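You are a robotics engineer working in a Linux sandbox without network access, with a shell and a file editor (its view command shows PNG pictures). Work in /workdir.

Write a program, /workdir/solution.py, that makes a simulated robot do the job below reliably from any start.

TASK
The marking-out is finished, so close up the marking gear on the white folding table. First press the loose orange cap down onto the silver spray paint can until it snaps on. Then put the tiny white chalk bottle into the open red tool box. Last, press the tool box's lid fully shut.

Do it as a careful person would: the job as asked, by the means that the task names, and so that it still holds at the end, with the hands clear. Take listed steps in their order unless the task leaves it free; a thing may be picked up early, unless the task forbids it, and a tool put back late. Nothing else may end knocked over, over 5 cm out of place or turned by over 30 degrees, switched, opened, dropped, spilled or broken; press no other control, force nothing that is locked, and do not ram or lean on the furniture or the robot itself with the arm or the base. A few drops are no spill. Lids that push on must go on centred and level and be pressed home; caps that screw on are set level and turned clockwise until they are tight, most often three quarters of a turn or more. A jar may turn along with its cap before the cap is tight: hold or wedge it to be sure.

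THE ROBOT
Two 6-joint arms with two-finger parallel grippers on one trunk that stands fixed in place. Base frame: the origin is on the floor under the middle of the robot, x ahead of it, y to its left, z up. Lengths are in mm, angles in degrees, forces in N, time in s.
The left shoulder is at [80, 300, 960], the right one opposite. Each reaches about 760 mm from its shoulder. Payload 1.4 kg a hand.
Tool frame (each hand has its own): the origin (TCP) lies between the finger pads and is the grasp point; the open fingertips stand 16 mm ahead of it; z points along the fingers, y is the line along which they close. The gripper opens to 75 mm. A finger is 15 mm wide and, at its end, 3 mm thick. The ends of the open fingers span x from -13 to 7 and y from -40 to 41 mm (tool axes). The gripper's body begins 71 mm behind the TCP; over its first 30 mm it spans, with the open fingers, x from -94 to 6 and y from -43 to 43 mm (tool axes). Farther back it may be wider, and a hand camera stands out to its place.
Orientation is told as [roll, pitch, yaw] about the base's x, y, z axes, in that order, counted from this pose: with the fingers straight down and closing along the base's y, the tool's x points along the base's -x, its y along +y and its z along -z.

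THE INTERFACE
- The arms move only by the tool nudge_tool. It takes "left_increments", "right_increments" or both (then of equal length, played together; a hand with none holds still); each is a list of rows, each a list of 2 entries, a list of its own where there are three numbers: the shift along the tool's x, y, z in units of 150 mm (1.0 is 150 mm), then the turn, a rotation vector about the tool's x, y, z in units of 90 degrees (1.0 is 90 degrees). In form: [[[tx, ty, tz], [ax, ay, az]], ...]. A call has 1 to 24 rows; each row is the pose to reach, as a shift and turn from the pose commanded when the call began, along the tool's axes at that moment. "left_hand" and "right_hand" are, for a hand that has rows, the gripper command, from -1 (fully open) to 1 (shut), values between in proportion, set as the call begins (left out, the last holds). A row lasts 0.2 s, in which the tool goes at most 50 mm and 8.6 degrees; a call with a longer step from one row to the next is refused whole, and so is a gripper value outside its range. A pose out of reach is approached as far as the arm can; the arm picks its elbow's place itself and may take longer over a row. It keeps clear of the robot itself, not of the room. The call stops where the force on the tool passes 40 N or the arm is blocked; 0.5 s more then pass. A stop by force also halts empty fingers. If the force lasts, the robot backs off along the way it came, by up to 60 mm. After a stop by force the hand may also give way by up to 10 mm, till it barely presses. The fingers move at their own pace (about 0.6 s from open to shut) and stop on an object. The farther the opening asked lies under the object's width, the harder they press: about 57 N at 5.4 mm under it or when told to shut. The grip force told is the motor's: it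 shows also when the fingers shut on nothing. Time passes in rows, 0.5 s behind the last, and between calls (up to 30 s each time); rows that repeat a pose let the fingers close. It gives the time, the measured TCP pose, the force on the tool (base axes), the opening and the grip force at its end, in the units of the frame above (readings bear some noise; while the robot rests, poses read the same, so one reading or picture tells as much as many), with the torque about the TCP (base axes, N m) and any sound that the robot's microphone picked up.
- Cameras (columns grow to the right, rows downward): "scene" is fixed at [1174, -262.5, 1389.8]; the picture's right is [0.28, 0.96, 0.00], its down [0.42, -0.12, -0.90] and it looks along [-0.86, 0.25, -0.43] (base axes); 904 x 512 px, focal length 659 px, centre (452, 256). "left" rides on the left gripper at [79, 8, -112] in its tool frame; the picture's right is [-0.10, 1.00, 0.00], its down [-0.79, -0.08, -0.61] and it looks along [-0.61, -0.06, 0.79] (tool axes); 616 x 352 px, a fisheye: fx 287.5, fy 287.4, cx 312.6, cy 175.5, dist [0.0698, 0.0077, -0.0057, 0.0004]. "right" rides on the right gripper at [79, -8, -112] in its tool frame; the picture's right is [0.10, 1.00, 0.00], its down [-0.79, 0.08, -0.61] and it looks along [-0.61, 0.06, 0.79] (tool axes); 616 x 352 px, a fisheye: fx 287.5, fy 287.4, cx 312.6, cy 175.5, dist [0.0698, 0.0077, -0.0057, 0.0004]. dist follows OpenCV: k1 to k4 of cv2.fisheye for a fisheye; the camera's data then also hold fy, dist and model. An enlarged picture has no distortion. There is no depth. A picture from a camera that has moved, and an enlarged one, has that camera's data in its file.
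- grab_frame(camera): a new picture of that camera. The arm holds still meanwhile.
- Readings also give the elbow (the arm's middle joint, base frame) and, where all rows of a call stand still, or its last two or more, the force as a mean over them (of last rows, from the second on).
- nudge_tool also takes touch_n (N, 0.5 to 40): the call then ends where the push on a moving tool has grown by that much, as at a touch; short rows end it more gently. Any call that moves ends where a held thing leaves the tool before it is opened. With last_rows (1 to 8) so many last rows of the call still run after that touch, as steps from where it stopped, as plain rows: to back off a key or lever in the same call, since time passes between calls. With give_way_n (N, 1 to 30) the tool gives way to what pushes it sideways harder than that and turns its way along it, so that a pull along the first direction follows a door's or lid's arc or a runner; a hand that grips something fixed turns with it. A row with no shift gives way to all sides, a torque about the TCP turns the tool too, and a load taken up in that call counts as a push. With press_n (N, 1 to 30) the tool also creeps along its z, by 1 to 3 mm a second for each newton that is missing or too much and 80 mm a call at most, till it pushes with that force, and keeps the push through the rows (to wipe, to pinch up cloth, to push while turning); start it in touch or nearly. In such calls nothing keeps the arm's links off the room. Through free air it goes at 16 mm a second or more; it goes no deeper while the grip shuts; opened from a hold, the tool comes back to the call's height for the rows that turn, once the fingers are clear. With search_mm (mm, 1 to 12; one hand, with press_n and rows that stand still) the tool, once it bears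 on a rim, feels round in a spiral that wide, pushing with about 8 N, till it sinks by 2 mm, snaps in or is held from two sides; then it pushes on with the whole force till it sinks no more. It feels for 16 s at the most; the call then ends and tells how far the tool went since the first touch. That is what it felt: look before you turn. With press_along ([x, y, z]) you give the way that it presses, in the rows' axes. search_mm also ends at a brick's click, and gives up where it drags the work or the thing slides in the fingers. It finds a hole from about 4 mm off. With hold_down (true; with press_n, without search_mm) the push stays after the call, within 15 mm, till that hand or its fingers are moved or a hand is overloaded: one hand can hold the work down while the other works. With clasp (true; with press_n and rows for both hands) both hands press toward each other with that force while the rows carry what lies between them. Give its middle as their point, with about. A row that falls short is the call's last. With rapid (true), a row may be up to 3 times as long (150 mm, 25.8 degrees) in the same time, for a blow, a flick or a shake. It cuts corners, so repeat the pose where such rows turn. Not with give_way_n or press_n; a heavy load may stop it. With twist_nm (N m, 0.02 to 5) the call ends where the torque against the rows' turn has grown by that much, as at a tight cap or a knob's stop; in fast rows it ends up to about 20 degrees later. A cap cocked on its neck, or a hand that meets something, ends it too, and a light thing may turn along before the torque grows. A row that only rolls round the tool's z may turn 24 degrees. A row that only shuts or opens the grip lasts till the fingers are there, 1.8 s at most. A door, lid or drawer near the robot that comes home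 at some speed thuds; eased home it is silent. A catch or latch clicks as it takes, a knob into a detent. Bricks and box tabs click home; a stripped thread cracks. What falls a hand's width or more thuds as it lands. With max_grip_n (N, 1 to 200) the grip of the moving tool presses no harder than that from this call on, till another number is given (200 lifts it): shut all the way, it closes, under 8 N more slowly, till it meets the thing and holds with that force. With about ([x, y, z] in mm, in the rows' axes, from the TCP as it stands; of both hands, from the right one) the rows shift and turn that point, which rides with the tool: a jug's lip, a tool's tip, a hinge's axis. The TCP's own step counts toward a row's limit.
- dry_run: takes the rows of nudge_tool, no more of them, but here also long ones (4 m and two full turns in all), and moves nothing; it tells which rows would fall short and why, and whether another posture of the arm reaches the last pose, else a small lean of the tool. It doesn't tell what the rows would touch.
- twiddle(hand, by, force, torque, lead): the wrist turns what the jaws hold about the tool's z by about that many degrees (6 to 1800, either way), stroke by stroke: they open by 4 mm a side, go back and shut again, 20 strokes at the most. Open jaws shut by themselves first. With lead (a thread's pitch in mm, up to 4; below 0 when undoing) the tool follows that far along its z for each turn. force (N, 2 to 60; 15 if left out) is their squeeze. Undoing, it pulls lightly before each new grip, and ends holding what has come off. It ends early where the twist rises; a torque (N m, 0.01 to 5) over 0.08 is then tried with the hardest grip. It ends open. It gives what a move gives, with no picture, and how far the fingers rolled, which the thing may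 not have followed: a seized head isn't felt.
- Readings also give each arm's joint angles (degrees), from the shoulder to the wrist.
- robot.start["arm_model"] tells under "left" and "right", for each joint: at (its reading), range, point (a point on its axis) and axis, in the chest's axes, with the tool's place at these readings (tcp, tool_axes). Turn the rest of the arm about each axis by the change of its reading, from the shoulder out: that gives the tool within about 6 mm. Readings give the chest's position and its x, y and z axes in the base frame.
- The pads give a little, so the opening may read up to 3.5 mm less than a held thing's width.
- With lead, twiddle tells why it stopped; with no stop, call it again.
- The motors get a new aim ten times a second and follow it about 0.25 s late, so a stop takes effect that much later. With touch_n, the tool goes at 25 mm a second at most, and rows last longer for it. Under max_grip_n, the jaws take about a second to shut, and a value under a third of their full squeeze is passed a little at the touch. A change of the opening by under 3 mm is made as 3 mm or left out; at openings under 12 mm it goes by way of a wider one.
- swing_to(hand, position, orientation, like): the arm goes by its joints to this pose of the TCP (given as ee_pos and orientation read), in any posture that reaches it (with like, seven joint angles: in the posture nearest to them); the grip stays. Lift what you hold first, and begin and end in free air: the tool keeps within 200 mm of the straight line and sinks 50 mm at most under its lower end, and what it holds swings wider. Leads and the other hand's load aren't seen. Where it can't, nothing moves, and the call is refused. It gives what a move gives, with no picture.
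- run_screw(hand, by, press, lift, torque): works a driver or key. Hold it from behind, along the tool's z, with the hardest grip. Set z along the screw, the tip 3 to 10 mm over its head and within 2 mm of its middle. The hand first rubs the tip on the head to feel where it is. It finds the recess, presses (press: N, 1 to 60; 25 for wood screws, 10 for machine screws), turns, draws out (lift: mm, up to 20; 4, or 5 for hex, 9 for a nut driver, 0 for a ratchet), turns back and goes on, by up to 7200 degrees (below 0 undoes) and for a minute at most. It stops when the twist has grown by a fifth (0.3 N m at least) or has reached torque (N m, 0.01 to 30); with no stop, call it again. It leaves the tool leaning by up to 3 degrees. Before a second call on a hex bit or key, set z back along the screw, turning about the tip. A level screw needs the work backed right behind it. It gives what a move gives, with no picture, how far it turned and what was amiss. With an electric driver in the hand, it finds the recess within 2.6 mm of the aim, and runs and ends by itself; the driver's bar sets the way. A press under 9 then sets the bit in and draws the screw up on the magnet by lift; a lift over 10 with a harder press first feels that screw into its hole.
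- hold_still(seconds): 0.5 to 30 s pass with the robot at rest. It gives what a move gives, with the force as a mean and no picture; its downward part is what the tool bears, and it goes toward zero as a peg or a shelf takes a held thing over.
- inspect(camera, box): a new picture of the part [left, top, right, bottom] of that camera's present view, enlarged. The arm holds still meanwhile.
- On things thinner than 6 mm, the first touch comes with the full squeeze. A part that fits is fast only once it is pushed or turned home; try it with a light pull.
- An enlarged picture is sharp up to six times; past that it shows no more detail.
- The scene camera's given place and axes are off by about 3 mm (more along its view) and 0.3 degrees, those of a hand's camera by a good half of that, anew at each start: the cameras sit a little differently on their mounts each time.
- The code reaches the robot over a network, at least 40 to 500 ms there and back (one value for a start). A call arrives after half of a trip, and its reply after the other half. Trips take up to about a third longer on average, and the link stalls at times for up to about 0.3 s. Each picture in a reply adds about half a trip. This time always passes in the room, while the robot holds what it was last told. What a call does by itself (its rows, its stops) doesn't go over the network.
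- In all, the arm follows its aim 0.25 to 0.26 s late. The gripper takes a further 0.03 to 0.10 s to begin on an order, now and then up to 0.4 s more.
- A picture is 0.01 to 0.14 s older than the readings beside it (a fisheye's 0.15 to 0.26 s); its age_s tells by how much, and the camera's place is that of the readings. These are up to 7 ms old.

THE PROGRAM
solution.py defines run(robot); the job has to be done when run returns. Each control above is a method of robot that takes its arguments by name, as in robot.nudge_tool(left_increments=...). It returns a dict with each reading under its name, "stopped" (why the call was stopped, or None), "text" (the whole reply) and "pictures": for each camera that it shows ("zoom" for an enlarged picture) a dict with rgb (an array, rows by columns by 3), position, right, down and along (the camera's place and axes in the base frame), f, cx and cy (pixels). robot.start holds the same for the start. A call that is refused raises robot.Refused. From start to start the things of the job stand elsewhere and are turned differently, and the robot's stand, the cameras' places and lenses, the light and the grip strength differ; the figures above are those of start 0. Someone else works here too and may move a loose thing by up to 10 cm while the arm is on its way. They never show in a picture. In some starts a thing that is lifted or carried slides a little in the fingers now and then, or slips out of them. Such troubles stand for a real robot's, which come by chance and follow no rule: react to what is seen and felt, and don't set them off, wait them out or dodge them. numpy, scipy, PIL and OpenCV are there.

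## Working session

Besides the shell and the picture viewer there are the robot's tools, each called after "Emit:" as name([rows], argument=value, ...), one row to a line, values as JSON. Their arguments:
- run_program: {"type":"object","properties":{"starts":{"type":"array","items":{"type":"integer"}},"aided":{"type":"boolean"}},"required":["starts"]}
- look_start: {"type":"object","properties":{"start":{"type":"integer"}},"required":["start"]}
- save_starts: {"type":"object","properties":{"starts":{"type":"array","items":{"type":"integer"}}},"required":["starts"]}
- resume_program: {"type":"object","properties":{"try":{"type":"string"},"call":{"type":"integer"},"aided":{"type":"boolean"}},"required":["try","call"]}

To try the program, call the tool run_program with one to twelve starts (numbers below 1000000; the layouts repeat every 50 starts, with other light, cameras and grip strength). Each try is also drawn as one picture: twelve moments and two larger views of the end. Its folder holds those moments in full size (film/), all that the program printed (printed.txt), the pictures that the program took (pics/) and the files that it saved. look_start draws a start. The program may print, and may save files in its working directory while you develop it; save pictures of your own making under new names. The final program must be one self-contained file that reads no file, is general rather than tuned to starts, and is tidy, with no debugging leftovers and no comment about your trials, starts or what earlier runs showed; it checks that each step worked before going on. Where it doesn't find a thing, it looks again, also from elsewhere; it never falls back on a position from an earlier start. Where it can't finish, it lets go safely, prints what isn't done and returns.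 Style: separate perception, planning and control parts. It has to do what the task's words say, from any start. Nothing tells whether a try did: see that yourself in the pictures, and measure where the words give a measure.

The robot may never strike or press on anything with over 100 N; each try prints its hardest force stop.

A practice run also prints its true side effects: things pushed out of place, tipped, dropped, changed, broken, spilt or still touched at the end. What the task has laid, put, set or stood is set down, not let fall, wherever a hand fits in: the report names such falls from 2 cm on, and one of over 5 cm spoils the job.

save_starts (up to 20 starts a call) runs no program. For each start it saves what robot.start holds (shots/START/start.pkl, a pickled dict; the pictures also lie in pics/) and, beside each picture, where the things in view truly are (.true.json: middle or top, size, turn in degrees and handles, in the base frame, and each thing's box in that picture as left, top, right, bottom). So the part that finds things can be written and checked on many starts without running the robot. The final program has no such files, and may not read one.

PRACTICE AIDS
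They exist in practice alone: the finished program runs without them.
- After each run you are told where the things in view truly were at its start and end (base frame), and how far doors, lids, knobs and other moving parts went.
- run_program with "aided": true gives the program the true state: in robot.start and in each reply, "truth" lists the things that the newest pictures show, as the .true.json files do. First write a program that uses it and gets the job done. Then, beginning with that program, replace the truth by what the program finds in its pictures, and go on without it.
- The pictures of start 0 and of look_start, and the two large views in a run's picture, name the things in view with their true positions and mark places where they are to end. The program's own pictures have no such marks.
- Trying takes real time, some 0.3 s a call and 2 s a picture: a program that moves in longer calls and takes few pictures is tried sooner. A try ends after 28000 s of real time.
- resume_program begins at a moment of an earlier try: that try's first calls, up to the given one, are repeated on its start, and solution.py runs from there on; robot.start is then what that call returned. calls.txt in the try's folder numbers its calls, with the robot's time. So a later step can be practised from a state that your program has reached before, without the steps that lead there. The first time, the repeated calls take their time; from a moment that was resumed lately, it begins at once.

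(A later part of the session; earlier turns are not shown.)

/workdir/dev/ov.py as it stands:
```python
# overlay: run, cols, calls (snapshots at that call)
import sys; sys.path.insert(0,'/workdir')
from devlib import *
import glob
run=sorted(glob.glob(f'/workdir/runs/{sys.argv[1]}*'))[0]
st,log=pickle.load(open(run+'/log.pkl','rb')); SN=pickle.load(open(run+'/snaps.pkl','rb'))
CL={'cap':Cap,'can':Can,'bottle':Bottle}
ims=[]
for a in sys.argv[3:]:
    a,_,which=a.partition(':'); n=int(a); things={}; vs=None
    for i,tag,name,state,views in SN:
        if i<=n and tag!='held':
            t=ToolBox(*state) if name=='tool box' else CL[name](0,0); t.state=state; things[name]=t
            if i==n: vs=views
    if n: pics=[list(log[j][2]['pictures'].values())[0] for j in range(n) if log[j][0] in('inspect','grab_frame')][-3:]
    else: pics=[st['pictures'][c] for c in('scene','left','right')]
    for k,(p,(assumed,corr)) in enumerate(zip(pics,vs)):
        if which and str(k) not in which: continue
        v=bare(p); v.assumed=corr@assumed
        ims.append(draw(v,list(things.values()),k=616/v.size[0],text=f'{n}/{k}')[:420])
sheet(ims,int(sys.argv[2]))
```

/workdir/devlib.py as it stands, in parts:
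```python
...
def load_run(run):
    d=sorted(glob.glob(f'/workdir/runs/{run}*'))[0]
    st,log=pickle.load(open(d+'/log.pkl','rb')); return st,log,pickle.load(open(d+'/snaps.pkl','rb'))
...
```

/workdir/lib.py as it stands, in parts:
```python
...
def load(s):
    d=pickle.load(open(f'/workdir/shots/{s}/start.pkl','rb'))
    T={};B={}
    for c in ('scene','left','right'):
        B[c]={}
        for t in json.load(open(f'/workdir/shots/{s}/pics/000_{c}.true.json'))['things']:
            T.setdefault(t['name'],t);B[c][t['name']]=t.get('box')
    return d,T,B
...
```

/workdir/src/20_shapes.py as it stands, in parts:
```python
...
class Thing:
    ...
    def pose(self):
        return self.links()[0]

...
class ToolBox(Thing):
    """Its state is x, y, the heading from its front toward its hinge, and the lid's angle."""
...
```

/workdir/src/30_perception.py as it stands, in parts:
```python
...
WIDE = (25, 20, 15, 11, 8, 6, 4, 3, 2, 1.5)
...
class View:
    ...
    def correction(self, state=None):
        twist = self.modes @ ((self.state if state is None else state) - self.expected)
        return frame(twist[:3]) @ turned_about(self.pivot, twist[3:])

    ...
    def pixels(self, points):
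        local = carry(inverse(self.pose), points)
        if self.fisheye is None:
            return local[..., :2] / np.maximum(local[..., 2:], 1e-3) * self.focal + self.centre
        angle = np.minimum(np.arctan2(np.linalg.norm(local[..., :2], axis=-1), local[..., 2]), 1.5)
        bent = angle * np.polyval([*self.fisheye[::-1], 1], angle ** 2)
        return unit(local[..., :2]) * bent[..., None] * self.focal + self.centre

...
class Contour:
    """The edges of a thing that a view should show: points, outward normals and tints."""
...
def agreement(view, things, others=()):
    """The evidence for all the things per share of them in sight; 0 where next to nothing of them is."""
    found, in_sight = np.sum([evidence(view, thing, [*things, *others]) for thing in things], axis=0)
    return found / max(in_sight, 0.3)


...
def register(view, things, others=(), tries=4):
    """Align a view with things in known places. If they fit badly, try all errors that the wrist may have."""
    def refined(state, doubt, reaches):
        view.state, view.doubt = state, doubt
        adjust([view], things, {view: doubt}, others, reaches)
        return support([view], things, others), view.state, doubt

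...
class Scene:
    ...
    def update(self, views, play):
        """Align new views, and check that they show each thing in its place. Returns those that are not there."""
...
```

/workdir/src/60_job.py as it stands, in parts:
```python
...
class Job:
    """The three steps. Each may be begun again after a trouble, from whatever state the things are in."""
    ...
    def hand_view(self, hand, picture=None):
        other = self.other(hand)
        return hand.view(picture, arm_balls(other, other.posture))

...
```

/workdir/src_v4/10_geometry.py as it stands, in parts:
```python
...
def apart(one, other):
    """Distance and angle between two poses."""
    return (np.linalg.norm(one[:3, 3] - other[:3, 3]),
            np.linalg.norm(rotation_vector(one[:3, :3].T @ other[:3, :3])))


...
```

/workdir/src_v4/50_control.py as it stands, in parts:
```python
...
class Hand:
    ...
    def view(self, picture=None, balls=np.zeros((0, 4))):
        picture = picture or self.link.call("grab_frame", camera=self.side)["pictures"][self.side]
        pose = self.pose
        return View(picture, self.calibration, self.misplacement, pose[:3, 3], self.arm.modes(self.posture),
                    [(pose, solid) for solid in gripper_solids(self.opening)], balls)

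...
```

View /workdir/view/a.png

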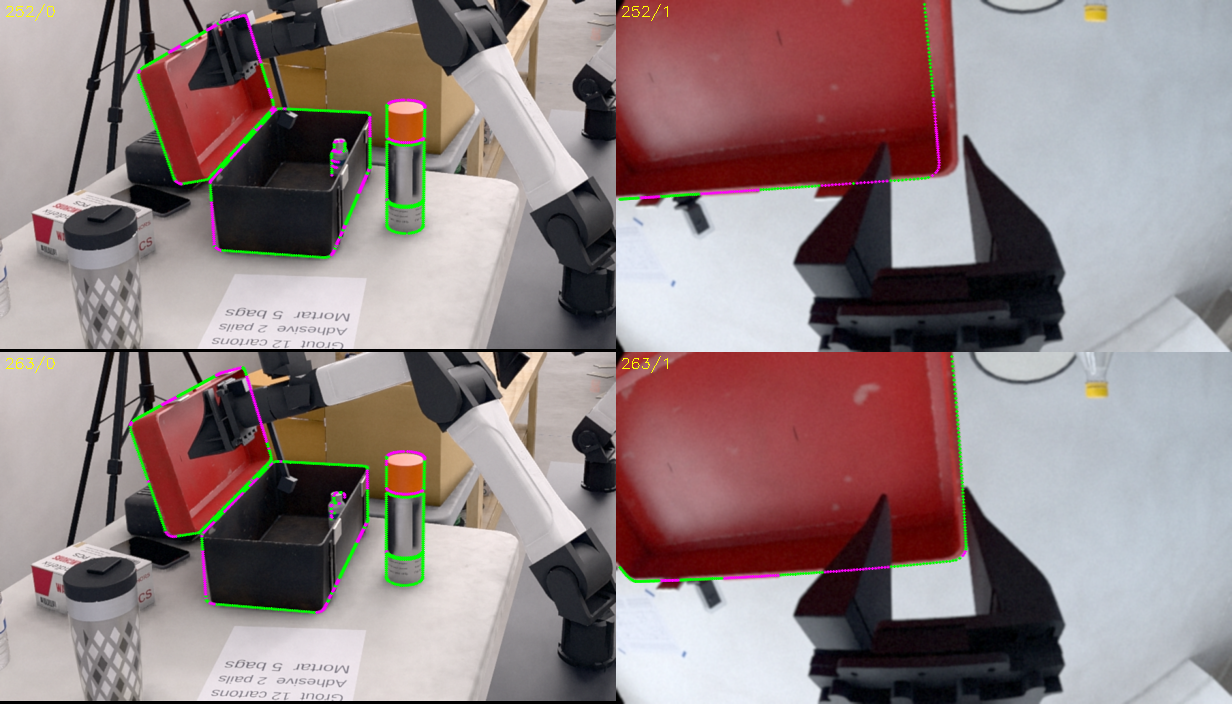

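```bash
cd /workdir && cat > dev/regtest.py <<'EOF'
"""Registration of hand views from perturbed calibrations. usage: regtest.py variant"""
import sys; sys.path.insert(0,'/workdir')
import devlib
from devlib import *
def cases(runs):
    for run in runs:
        st,log,sn=load_run(run); CAL=pickle.load(open(sorted(glob.glob(f'/workdir/runs/{run}*'))[0]+'/cal.pkl','rb'))
        class R: start=st; Refused=Exception
        job=Job(R()); last={}
        for n in sorted(CAL):
            if n<4 or len(CAL[n][0])!=3: continue
            snaps=[s for s in sn if s[0]==n and s[1] in('check','joint')]
            if not snaps: continue
            rd=[r for _,_,r in log[:n] if 'left_ee_pos' in r][-1]; job.link.readings=rd
            things={}; held=[]
            for _,tag,name,state,_ in snaps:
                t=ToolBox(*state) if name=='tool box' else {'cap':Cap,'bottle':Bottle,'can':CappedCan if 'CappedCan' in CAL[n][1] else Can}[name](0,0); t.state=state.copy()
                if tag=='check': things[name]=t
                else: held=[t]
            for h,e in zip(job.hands,CAL[n][0][1:]): h.calibration.errors=e.copy()
            for k,h in enumerate(job.hands):
                moved=h.side not in last or apart(last[h.side],h.pose)[0]>80; last[h.side]=h.pose
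                if moved and h.pose[2,3]<1060 and not (h.pose[0,3]<280 and h.pose[2,3]>990):
                    yield run,n,job,h,log[n-2+k][2]['pictures'][h.side],list(things.values()),held
def test(runs,scale=2.0,reps=3):
    out=[]; rng=np.random.default_rng(0); t0=time.process_time()
    for run,n,job,h,pic,things,held in cases(runs):
        e0=h.calibration.errors.copy(); true=h.pose
        v=job.hand_view(h,pic); h.calibration.doubt=h.calibration.drift
        if agreement(v,things,held)<0.3: continue
        ref=job.hand_view(h,pic); pts=np.vstack([Contour(ref,t,things+held).points for t in things]); px=ref.pixels(pts)
        nrm=np.vstack([Contour(ref,t,things+held).across for t in things])
        for _ in range(reps):
            h.calibration.errors=e0+rng.normal(0,1,9)*scale*np.sqrt(np.diag(h.calibration.drift)); h.calibration.doubt=h.calibration.drift*DOUBT
            v=job.hand_view(h,pic); register(v,things,held)
            err=np.sqrt(np.mean(((v.pixels(pts)-px)*nrm).sum(1)**2))
            out.append((run,n,h.side,err,np.linalg.norm((v.correction()@h.pose-true)[:3,3])))
        h.calibration.errors=e0
    E=np.array([o[3:] for o in out])
    print(len(E),'px>2:',(E[:,0]>2).sum(),'px>5:',(E[:,0]>5).sum(),'mm median/90',np.percentile(E[:,1],[50,90]),f'{time.process_time()-t0:.0f}s')
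    print(collections.Counter(f'{o[0][4:]}:{o[1]}{o[2][0]}' for o in out if o[3]>3).most_common(14))
DOUBT=2.0
RUNS=[os.path.basename(d) for d in sorted(glob.glob('/workdir/runs/02[479]*'))]
if __name__=='__main__':
    for v in sys.argv[1:]:
        src=devlib._src
        exec(open('/workdir/dev/variants.py').read())
        exec(compile(src,'v','exec'),vars(devlib)); globals().update({k:x for k,x in vars(devlib).items() if not k.startswith('_')})
        print(v,end=' '); test(RUNS)
EOF
cat > dev/variants.py <<'EOF'
DOUBT=5.0 if 'd' in v else 2.0
if 's' in v: src=src.replace("merit = peak * here / (np.abs(here) + 12)","merit = peak * here / (np.abs(here) + np.where(tinted, 40, 12))")
if 'S' in v: src=src.replace("merit = peak * here / (np.abs(here) + 12)","merit = peak * here / (np.abs(here) + np.where(tinted, 100, 25))")
if 'w' in v: src=src.replace("fits = [refined(view.state.copy(), view.doubt, WIDE)]","fits = [refined(view.state.copy(), view.doubt, (36,)+WIDE)]")
EOF
(OMP_NUM_THREADS=1 timeout 570 python dev/regtest.py 0 d > /tmp/a.txt 2>&1 &); OMP_NUM_THREADS=1 timeout 570 python dev/regtest.py ds dS; sleep 5; cat /tmp/a.txt
```

```text
ds 387 px>2: 22 px>5: 14 mm median/90 [1.1 4.4] 168s
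[('start1:126r', 3), ('start13:106l', 3), ('start13:31r', 2), ('start2:195l', 2), ('start21:252l', 2), ('start1:83l', 1), ('start13:8r', 1), ('start13:85l', 1), ('start21:292r', 1), ('start24:8r', 1)]
dS 387 px>2: 20 px>5: 13 mm median/90 [1.1 4.4] 155s
[('start1:126r', 3), ('start13:106l', 3), ('start13:31r', 2), ('start2:195l', 2), ('start21:252l', 2), ('start1:83l', 1), ('start13:85l', 1), ('start24:8r', 1)]
```

```bash
cd /workdir && sleep 20; cat /tmp/a.txt; python dev/ov.py 024_start1 2 126:2 83:1; cp view/a.png /tmp/1.png; python dev/ov.py 024_start13 2 106:1 31:2; python -c "
import cv2,numpy as np
cv2.imwrite('/workdir/view/a.png',np.vstack([cv2.imread('/tmp/1.png'),cv2.imread('/workdir/view/a.png')]))"
```

```text
0 387 px>2: 22 px>5: 12 mm median/90 [1.2 4.4] 177s
[('start13:31r', 2), ('start13:106l', 2), ('start2:195l', 2), ('start21:252l', 2), ('start21:292r', 2), ('start1:83l', 1), ('start1:126r', 1), ('start13:8r', 1), ('start13:85l', 1), ('start18:129r', 1), ('start24:8r', 1), ('start24:136r', 1)]
d 387 px>2: 21 px>5: 14 mm median/90 [1.1 4.4] 155s
[('start1:126r', 3), ('start13:106l', 3), ('start13:31r', 2), ('start2:195l', 2), ('start21:252l', 2), ('start1:83l', 1), ('start13:8r', 1), ('start13:85l', 1), ('start24:8r', 1)]
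```

View /workdir/view/a.png

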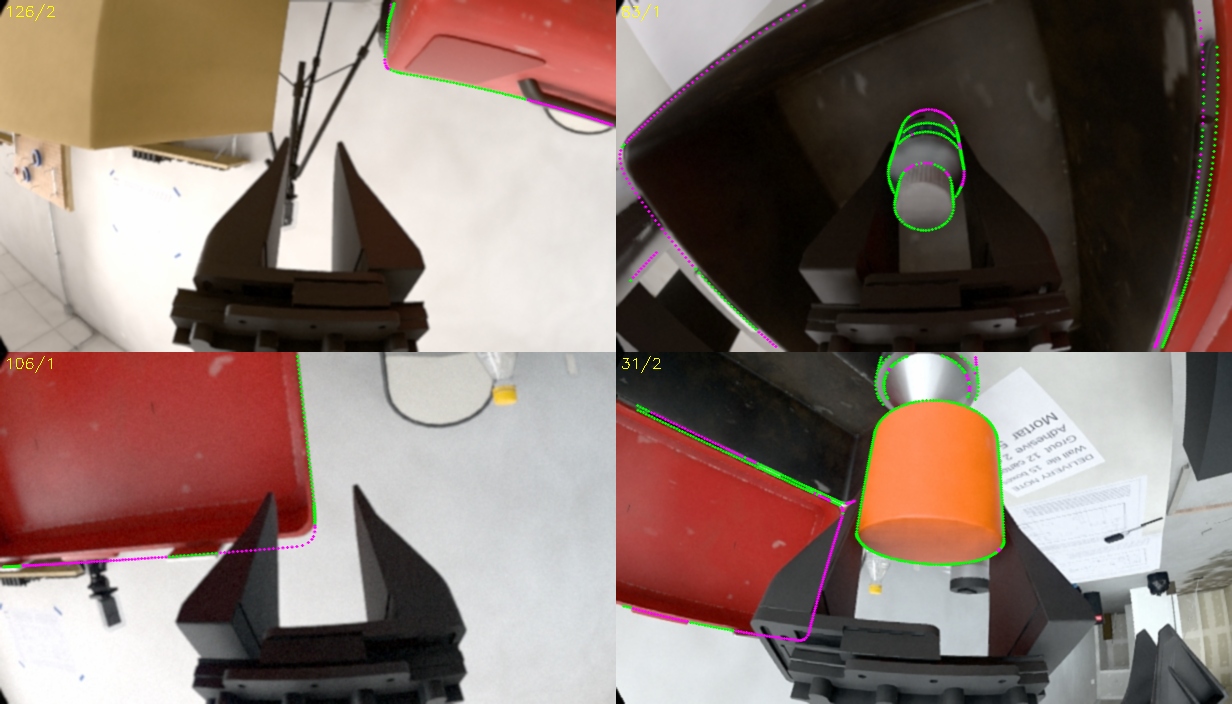

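```bash
cd /workdir && python - <<'EOF'
s=open('/workdir/dev/regtest.py').read()
s=s.replace("np.linalg.norm((v.correction()@h.pose-true)[:3,3])))","np.linalg.norm((v.correction()@h.pose-true)[:3,3]),agreement(v,things,held),a0))")
s=s.replace("        if agreement(v,things,held)<0.3: continue\n","        a0=agreement(v,things,held)\n        if a0<0.3 or (ONLY and h.pose[0,3]<480): continue\n")
s=s.replace("    E=np.array([o[3:] for o in out])\n","    E=np.array([o[3:] for o in out]); pickle.dump(out,open(f'/tmp/reg_{NAME}.pkl','wb'))\n")
s=s.replace("        print(v,end=' '); test(RUNS)","        NAME=v; print(v,end=' '); test(RUNS,reps=5)").replace("DOUBT=2.0\n","DOUBT=2.0; ONLY=True\n")
s=s.replace("    print(collections.Counter","    if 0: print(collections.Counter")
open('/workdir/dev/regtest.py','w').write(s)
open('/workdir/dev/regcmp.py','w').write('''import pickle,sys,collections,numpy as np
D={v:pickle.load(open(f'/tmp/reg_{v}.pkl','rb')) for v in sys.argv[1:]}
best=collections.defaultdict(float)
for o in sum(D.values(),[]): best[o[:3]]=max(best[o[:3]],o[5],o[6])
print('logged short:',[(f'{k[0][4:]}:{k[1]}{k[2][0]}',round(a,2),round(best[k],2)) for k,a in {o[:3]:o[6] for o in list(D.values())[0]}.items() if a<best[k]-.1])
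for v,out in D.items():
    bad=[o for o in out if o[5]<best[o[:3]]-.1]
    print(v,len(bad),'of',len(out),dict(collections.Counter(f'{o[0][9:]}:{o[1]}{o[2][0]}' for o in bad)))
''')
EOF
(OMP_NUM_THREADS=1 timeout 570 python dev/regtest.py 0 d dw > /tmp/a.txt 2>&1 &); OMP_NUM_THREADS=1 timeout 570 python dev/regtest.py ds dS dSw; sleep 25; cat /tmp/a.txt; python dev/regcmp.py 0 d dw ds dS dSw
```

```text
ds 175 px>2: 20 px>5: 14 mm median/90 [1.5 6. ] 95s
dS 175 px>2: 20 px>5: 14 mm median/90 [1.5 6. ] 91s
dSw 175 px>2: 21 px>5: 14 mm median/90 [1.5 5.7] 75s
0 175 px>2: 19 px>5: 13 mm median/90 [1.7 5.6] 88s
d 175 px>2: 21 px>5: 14 mm median/90 [1.6 6. ] 95s
dw 175 px>2: 20 px>5: 14 mm median/90 [1.5 6. ] 81s
logged short: [('start1:83l', np.float64(0.32), np.float64(0.56)), ('start21:252l', np.float64(0.36), np.float64(0.48))]
0 7 of 175 {'1:83l': 2, '14:88r': 3, '20:115r': 1, '21:252l': 1}
d 5 of 175 {'1:83l': 1, '14:88r': 3, '20:115r': 1}
dw 5 of 175 {'1:83l': 1, '14:88r': 3, '20:115r': 1}
ds 6 of 175 {'1:83l': 1, '13:85l': 1, '14:88r': 3, '20:115r': 1}
dS 6 of 175 {'1:83l': 1, '13:85l': 1, '14:88r': 3, '20:115r': 1}
dSw 6 of 175 {'13:85l': 3, '14:88r': 2, '20:115r': 1}
```

```bash
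cd /workdir && ls && ls src dev && wc -l src/*.py && cat mk.sh && cat src/10_geometry.py src/20_shapes.py
```

```text
__pycache__
dbg.sh
dev
devlib.py
lib.py
mk.sh
mont.py
ovbox.py
pics
runs
sheet.py
shots
solution.py
src
src_v3
src_v4
start0
tab.py
tab2.py
view
dev:
cal.py
cal2.py
capcrops.py
core.py
dbg.py
dev_off.py
drop.py
e1.py
e2.py
e3.py
e4.py
e5.py
e6.py
e7.py
e8.py
e_lid.py
ed.py
errs.py
hollow.py
hollow2.py
inject.py
jumps.py
kin.py
lidpull.py
mkinj.sh
mkres.sh
oor.py
ov.py
p1.py
p2.py
p3.py
pics.py
reg.py
regcmp.py
regtest.py
res.py
rev.py
rev2.py
rev3.py
s.sh
t1.py
t2.py
t3.py
t4.py
t_box.py
tr.py
variants.py
w.py
x1.py
x2.py
x3.py
x4.py
x5.py
x_probe.py

src:
10_geometry.py
20_shapes.py
30_perception.py
40_planning.py
50_control.py
60_job.py
   152 src/10_geometry.py
   243 src/20_shapes.py
   538 src/30_perception.py
   632 src/40_planning.py
   149 src/50_control.py
   424 src/60_job.py
  2138 total
#!/bin/sh
cd /workdir && cat src/[1-6]*.py dev/dbg.py > solution.py && python -m pyflakes solution.py 2>/dev/null; python -m py_compile solution.py
"""Cap the spray can, put the chalk bottle into the tool box and press its lid shut.

Parts: geometry, shapes, perception, planning, control, and the job that ties them together.
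Lengths are in mm; poses are 4 x 4 matrices in the base frame unless a name says otherwise.
"""
import collections
import contextlib
import copy
import functools
import itertools

import cv2
import numpy as np
from scipy import linalg, ndimage
from scipy.spatial import ConvexHull
from scipy.spatial.transform import Rotation

# =============================================================================================
# Geometry
# =============================================================================================

UP = np.array([0.0, 0.0, 1.0])
FINGERS_DOWN = np.diag([-1.0, 1.0, -1.0])


def unit(vectors):
    return vectors / (np.linalg.norm(vectors, axis=-1, keepdims=True) + 1e-12)


def rotation(degrees):
    """The matrix of a rotation vector given in degrees."""
    return Rotation.from_rotvec(np.radians(degrees)).as_matrix()


def rotation_vector(matrix):
    return np.degrees(Rotation.from_matrix(matrix).as_rotvec())


def frame(position=(0, 0, 0), axes=None):
    pose = np.eye(4)
    pose[:3, 3] = position
    if axes is not None:
        pose[:3, :3] = axes
    return pose


def inverse(pose):
    return np.linalg.inv(pose)


def carry(pose, points):
    return np.asarray(points, float) @ pose[:3, :3].T + pose[:3, 3]


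def shifted(pose, shift):
    return frame(shift) @ pose


def turned_about(point, degrees):
    """The motion that turns about a point by a rotation vector."""
    return frame(point, rotation(degrees)) @ frame(-np.asarray(point, float))


def apart(one, other):
    """Distance and angle between two poses."""
    return (np.linalg.norm(one[:3, 3] - other[:3, 3]),
            np.linalg.norm(rotation_vector(one[:3, :3].T @ other[:3, :3])))


def between(one, other, share):
    turn = rotation_vector(one[:3, :3].T @ other[:3, :3])
    return frame(one[:3, 3] + share * (other[:3, 3] - one[:3, 3]), one[:3, :3] @ rotation(share * turn))


def aimed(position, heading, lean, roll=0.0):
    """A tool pose whose fingers lean from straight down toward a heading."""
    axes = rotation([0, 0, heading]) @ rotation([0, -lean, 0]) @ FINGERS_DOWN @ rotation([0, 0, roll])
    return frame(position, axes)


def bearing(vector):
    return np.degrees(np.arctan2(vector[1], vector[0]))


def circle(radius, height, count=40):
    angles = np.arange(count) * 2 * np.pi / count
    return np.c_[radius * np.cos(angles), radius * np.sin(angles), np.full(count, float(height))]


class Solid:
    """A convex body, given by points whose hull it is."""

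    def __init__(self, points):
        points = np.asarray(points, float)
        hull = ConvexHull(points)
        self.corners = points[hull.vertices]
        self.planes = np.unique(hull.equations.round(4), axis=0)
        ends, faces = [], []
        for face, (corners, neighbours) in enumerate(zip(hull.simplices, hull.neighbors)):
            for k, other in enumerate(neighbours):
                if other > face and hull.equations[face, :3] @ hull.equations[other, :3] < 1 - 1e-7:
                    ends.append(points[np.delete(corners, k)])
                    faces.append(hull.equations[[face, other]])
        self.ends, self.faces = np.array(ends), np.array(faces)

    @classmethod
    def block(cls, *spans):
        return cls(list(itertools.product(*spans)))

    @classmethod
    def lathed(cls, *rings, count=40):
        return cls(np.vstack([circle(radius, height, count) for radius, height in rings]))

    def hides(self, eye, points, slack=0.0):
        """Which points lie behind the body, grown by slack, as seen from the eye."""
        height = self.planes[:, :3] @ eye + self.planes[:, 3] - slack
        slope = (points - eye) @ self.planes[:, :3].T
        share = -height / np.where(np.abs(slope) < 1e-9, 1e-9, slope)
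        enters = np.where(slope < 0, share, 0.0).max(axis=1)
        leaves = np.where(slope >= 0, share, 1.0).min(axis=1)
        return enters < np.minimum(leaves, 1.0)

    def outline(self, eye, spacing):
        """Points of the silhouette, each with the outward normal that is square to the line of sight."""
        facing = self.faces[..., :3] @ eye + self.faces[..., 3] > 0
        rim = facing[:, 0] != facing[:, 1]
        ends, outward = self.ends[rim], self.faces[rim, :, :3].sum(axis=1)
        lengths = np.linalg.norm(ends[:, 1] - ends[:, 0], axis=1)
        counts = np.diff(np.round(np.r_[0, np.cumsum(lengths)] / spacing)).astype(int)
        edge = np.repeat(np.arange(len(ends)), counts)
        share = (np.arange(len(edge)) - np.repeat(np.cumsum(counts) - counts, counts) + 0.5) / counts[edge]
        along = ends[edge, 1] - ends[edge, 0]
        points = ends[edge, 0] + share[:, None] * along
        normals = unit(np.cross(along, points - eye))
        return points, normals * np.sign((normals * outward[edge]).sum(axis=1, keepdims=True))


class Hoop:
    """A circle drawn on a lathed body: a rim or the border of a band, seen where its surface faces the eye."""

    def __init__(self, radius, height, facing=(1.0, 0.0), across=(0.0, 1.0)):
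        self.radius, self.height, self.facing, self.across = radius, height, facing, across

    def outline(self, eye, spacing):
        points = circle(self.radius, self.height, max(12, int(2 * np.pi * self.radius / spacing)))
        radial = unit(points * [1, 1, 0])
        normals = unit(np.cross(np.cross(UP, radial), points - eye))
        normals *= np.sign((normals * (self.across[0] * radial + self.across[1] * UP)).sum(axis=1, keepdims=True))
        seen = (unit(self.facing[0] * radial + self.facing[1] * UP) * unit(eye - points)).sum(axis=1) > 0.15
        return points[seen], normals[seen]


# =============================================================================================
# Shapes of the things and of the robot
# =============================================================================================

TABLE_Z = 740.0
CAP_RADIUS, CAP_HEIGHT = 33.0, 56.0
CAN_RADIUS, CAN_SHOULDER, CAN_HEIGHT = 33.0, 166.5, 205.0
BOTTLE_RADIUS, BOTTLE_HEIGHT = 17.0, 75.0
BOX_HALF_DEPTH, BOX_HALF_WIDTH, BOX_HEIGHT, BOX_FLOOR = 104.0, 200.0, 123.0, 5.0
HINGE = np.array([106.0, 0.0, 124.0])
LID_LENGTH, LID_DEPTH, LID_OPEN = 210.0, 57.0, 105.0
HANDLE = np.array([-106.0, 0.0, 71.0])
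FULL_OPENING = 75.0
FINGERTIP = np.array([6.0, 0.0, 16.0])

# A tint weighs red, green and blue so that the sum falls outward across an edge; ANY takes every edge.
ANY = np.zeros(3)
ORANGE = np.array([0.75, -0.15, -0.6])
RED = np.array([0.8, -0.5, -0.3])
BLUE = np.array([-0.9, -0.1, 0.5])
DARK = np.array([-0.33, -0.34, -0.33])


def looks_orange(red, green, blue):
    return (red > 1.5 * green) & (red > 2.3 * blue + 10) & (green - blue > 0.08 * red)


def looks_red(red, green, blue):
    return (red > 1.7 * np.maximum(green, blue) + 8) & (green - blue < 0.1 * red)


def looks_dark_or_red(red, green, blue):
    return (red + green + blue < 220) | looks_red(red, green, blue)


def lattice(*spans):
    return np.array(list(itertools.product(*(np.linspace(*span) for span in spans))))


def rounded_plate(low, high, half_width, radius, height):
    """Points round a rectangle with rounded corners."""
    return np.vstack([circle(radius, height, 16) + [x, y, 0] for x in (low + radius, high - radius)
                      for y in (radius - half_width, half_width - radius)])


def tray(low, high, half_width, base, rim, wall=5.0):
    """The bottom and four walls of an open box."""
    along, across, upward = (low, high), (-half_width, half_width), (base, rim)
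    return [Solid.block(along, across, (base, base + wall * np.sign(rim - base))),
            Solid.block((low, low + wall), across, upward), Solid.block((high - wall, high), across, upward),
            Solid.block(along, (-half_width, wall - half_width), upward),
            Solid.block(along, (half_width - wall, half_width), upward)]


class Thing:
    """A lathed thing. Its state is its foot's place and its tilt (a rotation vector about x and y).

    Marks are the edges that a camera sees of it, as (link, Solid or Hoop, tint), and patches its colours,
    as (link, inner points, colour test). Hulls are what the arm must avoid.
    """

    name, marks, patches, hulls = "", [], [], []
    radius = height = weight = 0.0

    def __init__(self, x, y):
        self.state = np.array([x, y, TABLE_Z, 0.0, 0.0])

    def links(self, state=None):
        state = self.state if state is None else state
        return [frame(state[:3], rotation([state[3], state[4], 0]))]

    @property
    def expected(self):
        return self.state.copy()

    @property
    def pose(self):
        return self.links()[0]

    @property
    def foot(self):
        return self.pose[:3, 3]

    @property
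    def axis(self):
        return self.pose[:3, 2]

    @property
    def middle(self):
        return self.foot + self.axis * self.height / 2

    @property
    def on_its_side(self):
        return abs(self.axis[2]) < 0.7

    @property
    def upright(self):
        return self.axis[2] >= 0.7

    @property
    def perched(self):
        return self.foot[2] > TABLE_Z + CAN_SHOULDER / 2

    @property
    def freedom(self):
        """How far a fit may move each part of the state of a thing that rests on the table or on the can."""
        tilt = 10.0 * (self.on_its_side or self.perched)
        return np.array([15.0, 15.0, 10.0 * self.perched, tilt, tilt])

    def put(self, pose):
        swing = np.cross(UP, pose[:3, 2])
        tilt = unit(swing + [1e-9, 0, 0]) * np.degrees(np.arctan2(np.linalg.norm(swing), pose[2, 2]))
        self.state = np.r_[pose[:3, 3], tilt[:2]]
        return self

    @classmethod
    def lying(cls):
        """The thing on its side, in each of several directions."""
        return [cls(0, 0).put(frame([0, 0, TABLE_Z + cls.radius], rotation([0, 0, heading]) @ rotation([0, 90, 0])))
                for heading in range(0, 360, 20)]

    def extents(self, axes):
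        """How far the thing reaches from its middle along x, y and z, for each of the directions of its axis."""
        return np.abs(axes) * self.height / 2 + self.radius * np.sqrt(np.maximum(1 - axes ** 2, 0))

    def skin(self, pose):
        """Balls (x, y, z, radius) round the inside of the thing's skin, with the thing at a pose."""
        radius, corners = 8.0, self.hulls[0][1].corners
        heights = np.unique(corners[:, 2])
        widths = [corners[corners[:, 2] == z, 0].max() for z in heights]
        rings = [circle(max(np.interp(z, heights, widths) - radius, 0), z, 12)
                 for z in np.linspace(radius, self.height - radius, 3 + int(self.height / 50))]
        return np.c_[carry(pose, np.vstack(rings)), np.full(12 * len(rings), radius)]

    def room(self, pose, others):
        """The least distance from the thing at a pose to the other things."""
        balls = self.skin(pose)
        return min((((carry(inverse(place), balls[:, :3]) @ solid.planes[:, :3].T + solid.planes[:, 3]).max(axis=1)
                     - balls[:, 3]).min() for other in others for place, solid in other.obstacles()), default=np.inf)

    def screens(self):
        links = self.links()
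        return [(links[link], shape) for link, shape, _ in self.marks if isinstance(shape, Solid)]

    def obstacles(self):
        links = self.links()
        return [(links[link], solid) for link, solid in self.hulls]


class Cap(Thing):
    name, radius, height = "cap", CAP_RADIUS, CAP_HEIGHT
    marks = [(0, Solid.lathed((radius, 0), (radius, height - 1), (radius - 1, height), count=60), ORANGE)]
    patches = [(0, np.vstack([circle(radius - 8, 8, 6), circle(radius - 8, height - 8, 6)]), looks_orange)]
    hulls = [(0, Solid.lathed((radius + 0.5, 0), (radius + 0.5, height), count=16))]


class Can(Thing):
    name, radius, height, weight = "can", CAN_RADIUS, CAN_HEIGHT, 4.0
    marks = [(0, Solid.lathed((radius, 0), (radius, CAN_SHOULDER), count=60), ANY),
             (0, Solid.lathed((27.5, CAN_SHOULDER), (11.5, 190.5)), ANY),
             (0, Solid.lathed((6, 190.5), (6, height), count=20), ANY),
             (0, Hoop(radius, CAN_SHOULDER), ANY),
             (0, Hoop(27.5, CAN_SHOULDER, facing=(0.8, 0.6), across=(1, 0)), ANY),
             (0, Hoop(11.5, 190.5, facing=(0.8, 0.6), across=(1, 0)), ANY),
             (0, Hoop(radius, 53.0), ORANGE),
             (0, Hoop(radius, 50.0, across=(0, -1)), ORANGE)]
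    hulls = [(0, Solid.lathed((radius + 0.5, 0), (radius + 0.5, CAN_SHOULDER), (7, height), count=16))]


class CappedCan(Can):
    height = CAN_SHOULDER + CAP_HEIGHT - 2
    marks = [Can.marks[0], *Can.marks[-2:],
             (0, Solid.lathed((CAP_RADIUS, CAN_SHOULDER), (CAP_RADIUS, height - 1), (CAP_RADIUS - 1, height), count=60),
              ORANGE)]
    patches = [(link, points + CAN_SHOULDER * UP, test) for link, points, test in Cap.patches]
    hulls = [(0, Solid.lathed((CAN_RADIUS + 0.5, 0), (CAN_RADIUS + 0.5, height), count=16))]


class Bottle(Thing):
    name, radius, height = "bottle", BOTTLE_RADIUS, BOTTLE_HEIGHT
    marks = [(0, Solid.lathed((15, 0), (radius, 2.5), (radius, 49), (15.5, 54), (11, 58.5), count=30), ANY),
             (0, Solid.lathed((11, 59), (11, 74), (10, height), count=24), ANY),
             (0, Hoop(radius, 39.5), BLUE),
             (0, Hoop(radius, 27.0, across=(0, -1)), BLUE)]
    hulls = [(0, Solid.lathed((radius, 0), (radius, 52), (11, height), count=12))]


class ToolBox(Thing):
    """Its state is x, y, the heading from its front toward its hinge, and the lid's angle."""

    name, height = "tool box", BOX_HEIGHT + LID_LENGTH
    freedom = np.array([20.0, 20.0, 8.0, 0])
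    marks = [(0, Solid(np.vstack([rounded_plate(inset - BOX_HALF_DEPTH, BOX_HALF_DEPTH - inset,
                                                BOX_HALF_WIDTH - inset, 12, z)
                                  for inset, z in ((4, 0), (1, 5), (1, BOX_HEIGHT))])), DARK),
             (1, Solid(np.vstack([rounded_plate(inset - LID_LENGTH, -2 - inset, BOX_HALF_WIDTH - inset, 12, z)
                                  for inset, z in ((0, 0), (1, LID_DEPTH - 10), (4, LID_DEPTH - 3),
                                                   (11, LID_DEPTH))])), RED)]
    patches = [(0, lattice((-85, 85, 2), (-180, 180, 5), (20, 100, 2)), looks_dark_or_red),
               (1, lattice((-190, -25, 4), (-180, 180, 7), (10, 45, 2)), looks_red)]
    hulls = ([(0, solid) for solid in tray(-BOX_HALF_DEPTH, BOX_HALF_DEPTH, BOX_HALF_WIDTH, 0, BOX_HEIGHT)]
             + [(0, Solid.block((-BOX_HALF_DEPTH - 7, -BOX_HALF_DEPTH), (-160, 160), (0, BOX_HEIGHT)))]
             + [(1, solid) for solid in tray(-LID_LENGTH, -2, BOX_HALF_WIDTH, LID_DEPTH, 0)]
             + [(1, Solid.block((-LID_LENGTH - 10, -LID_LENGTH), (-135, 135), (-8, 35))),
                (1, Solid([(HANDLE[0] + x, side * y, z) for x in (-11, 11) for side in (-1, 1)
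                           for y, z in ((85, LID_DEPTH), (65, HANDLE[2] + 6))]))])

    def __init__(self, x, y, heading=0.0, angle=LID_OPEN):
        self.state = np.array([x, y, heading, angle], float)

    @property
    def angle(self):
        return self.state[3]

    @angle.setter
    def angle(self, angle):
        self.state[3] = angle

    def contains(self, thing):
        x, y, z = carry(inverse(self.pose), thing.middle)
        return abs(x) < BOX_HALF_DEPTH and abs(y) < BOX_HALF_WIDTH and z < BOX_HEIGHT

    def links(self, state=None):
        x, y, heading, angle = self.state if state is None else state
        body = frame([x, y, TABLE_Z], rotation([0, 0, heading]))
        return [body, body @ frame(HINGE, rotation([0, angle, 0]))]


def finger_corners(opening):
    """Both fingers as convex pieces in the tool frame: the blade and the shelf that carries it."""
    blade = np.array([(6, 0, 16), (-8, 0, 16), (6, 3, 16), (-8, 3, 16),
                      (7, 0, -55), (7, 24, -55), (-62, 0, -48), (-62, 22, -55)], float)
    shelf = np.array([(x, y, z) for x, z in ((7, -55), (7, -72), (-94, -57), (-94, -72), (-55, -45))
                      for y in (0, 24)], float)
    return [(piece + [0, opening / 2, 0]) * [1, side, 1] for side in (-1, 1) for piece in (blade, shelf)]


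def gripper_solids(opening):
    return [Solid(piece) for piece in finger_corners(opening)] + [
        Solid.block((-94, 7), (-43, 43), (-100, -60)), Solid.block((-75, -13), (-31, 31), (-275, -100)),
        Solid.block((-143, -75), (-32, 32), (-203, -134))]
```

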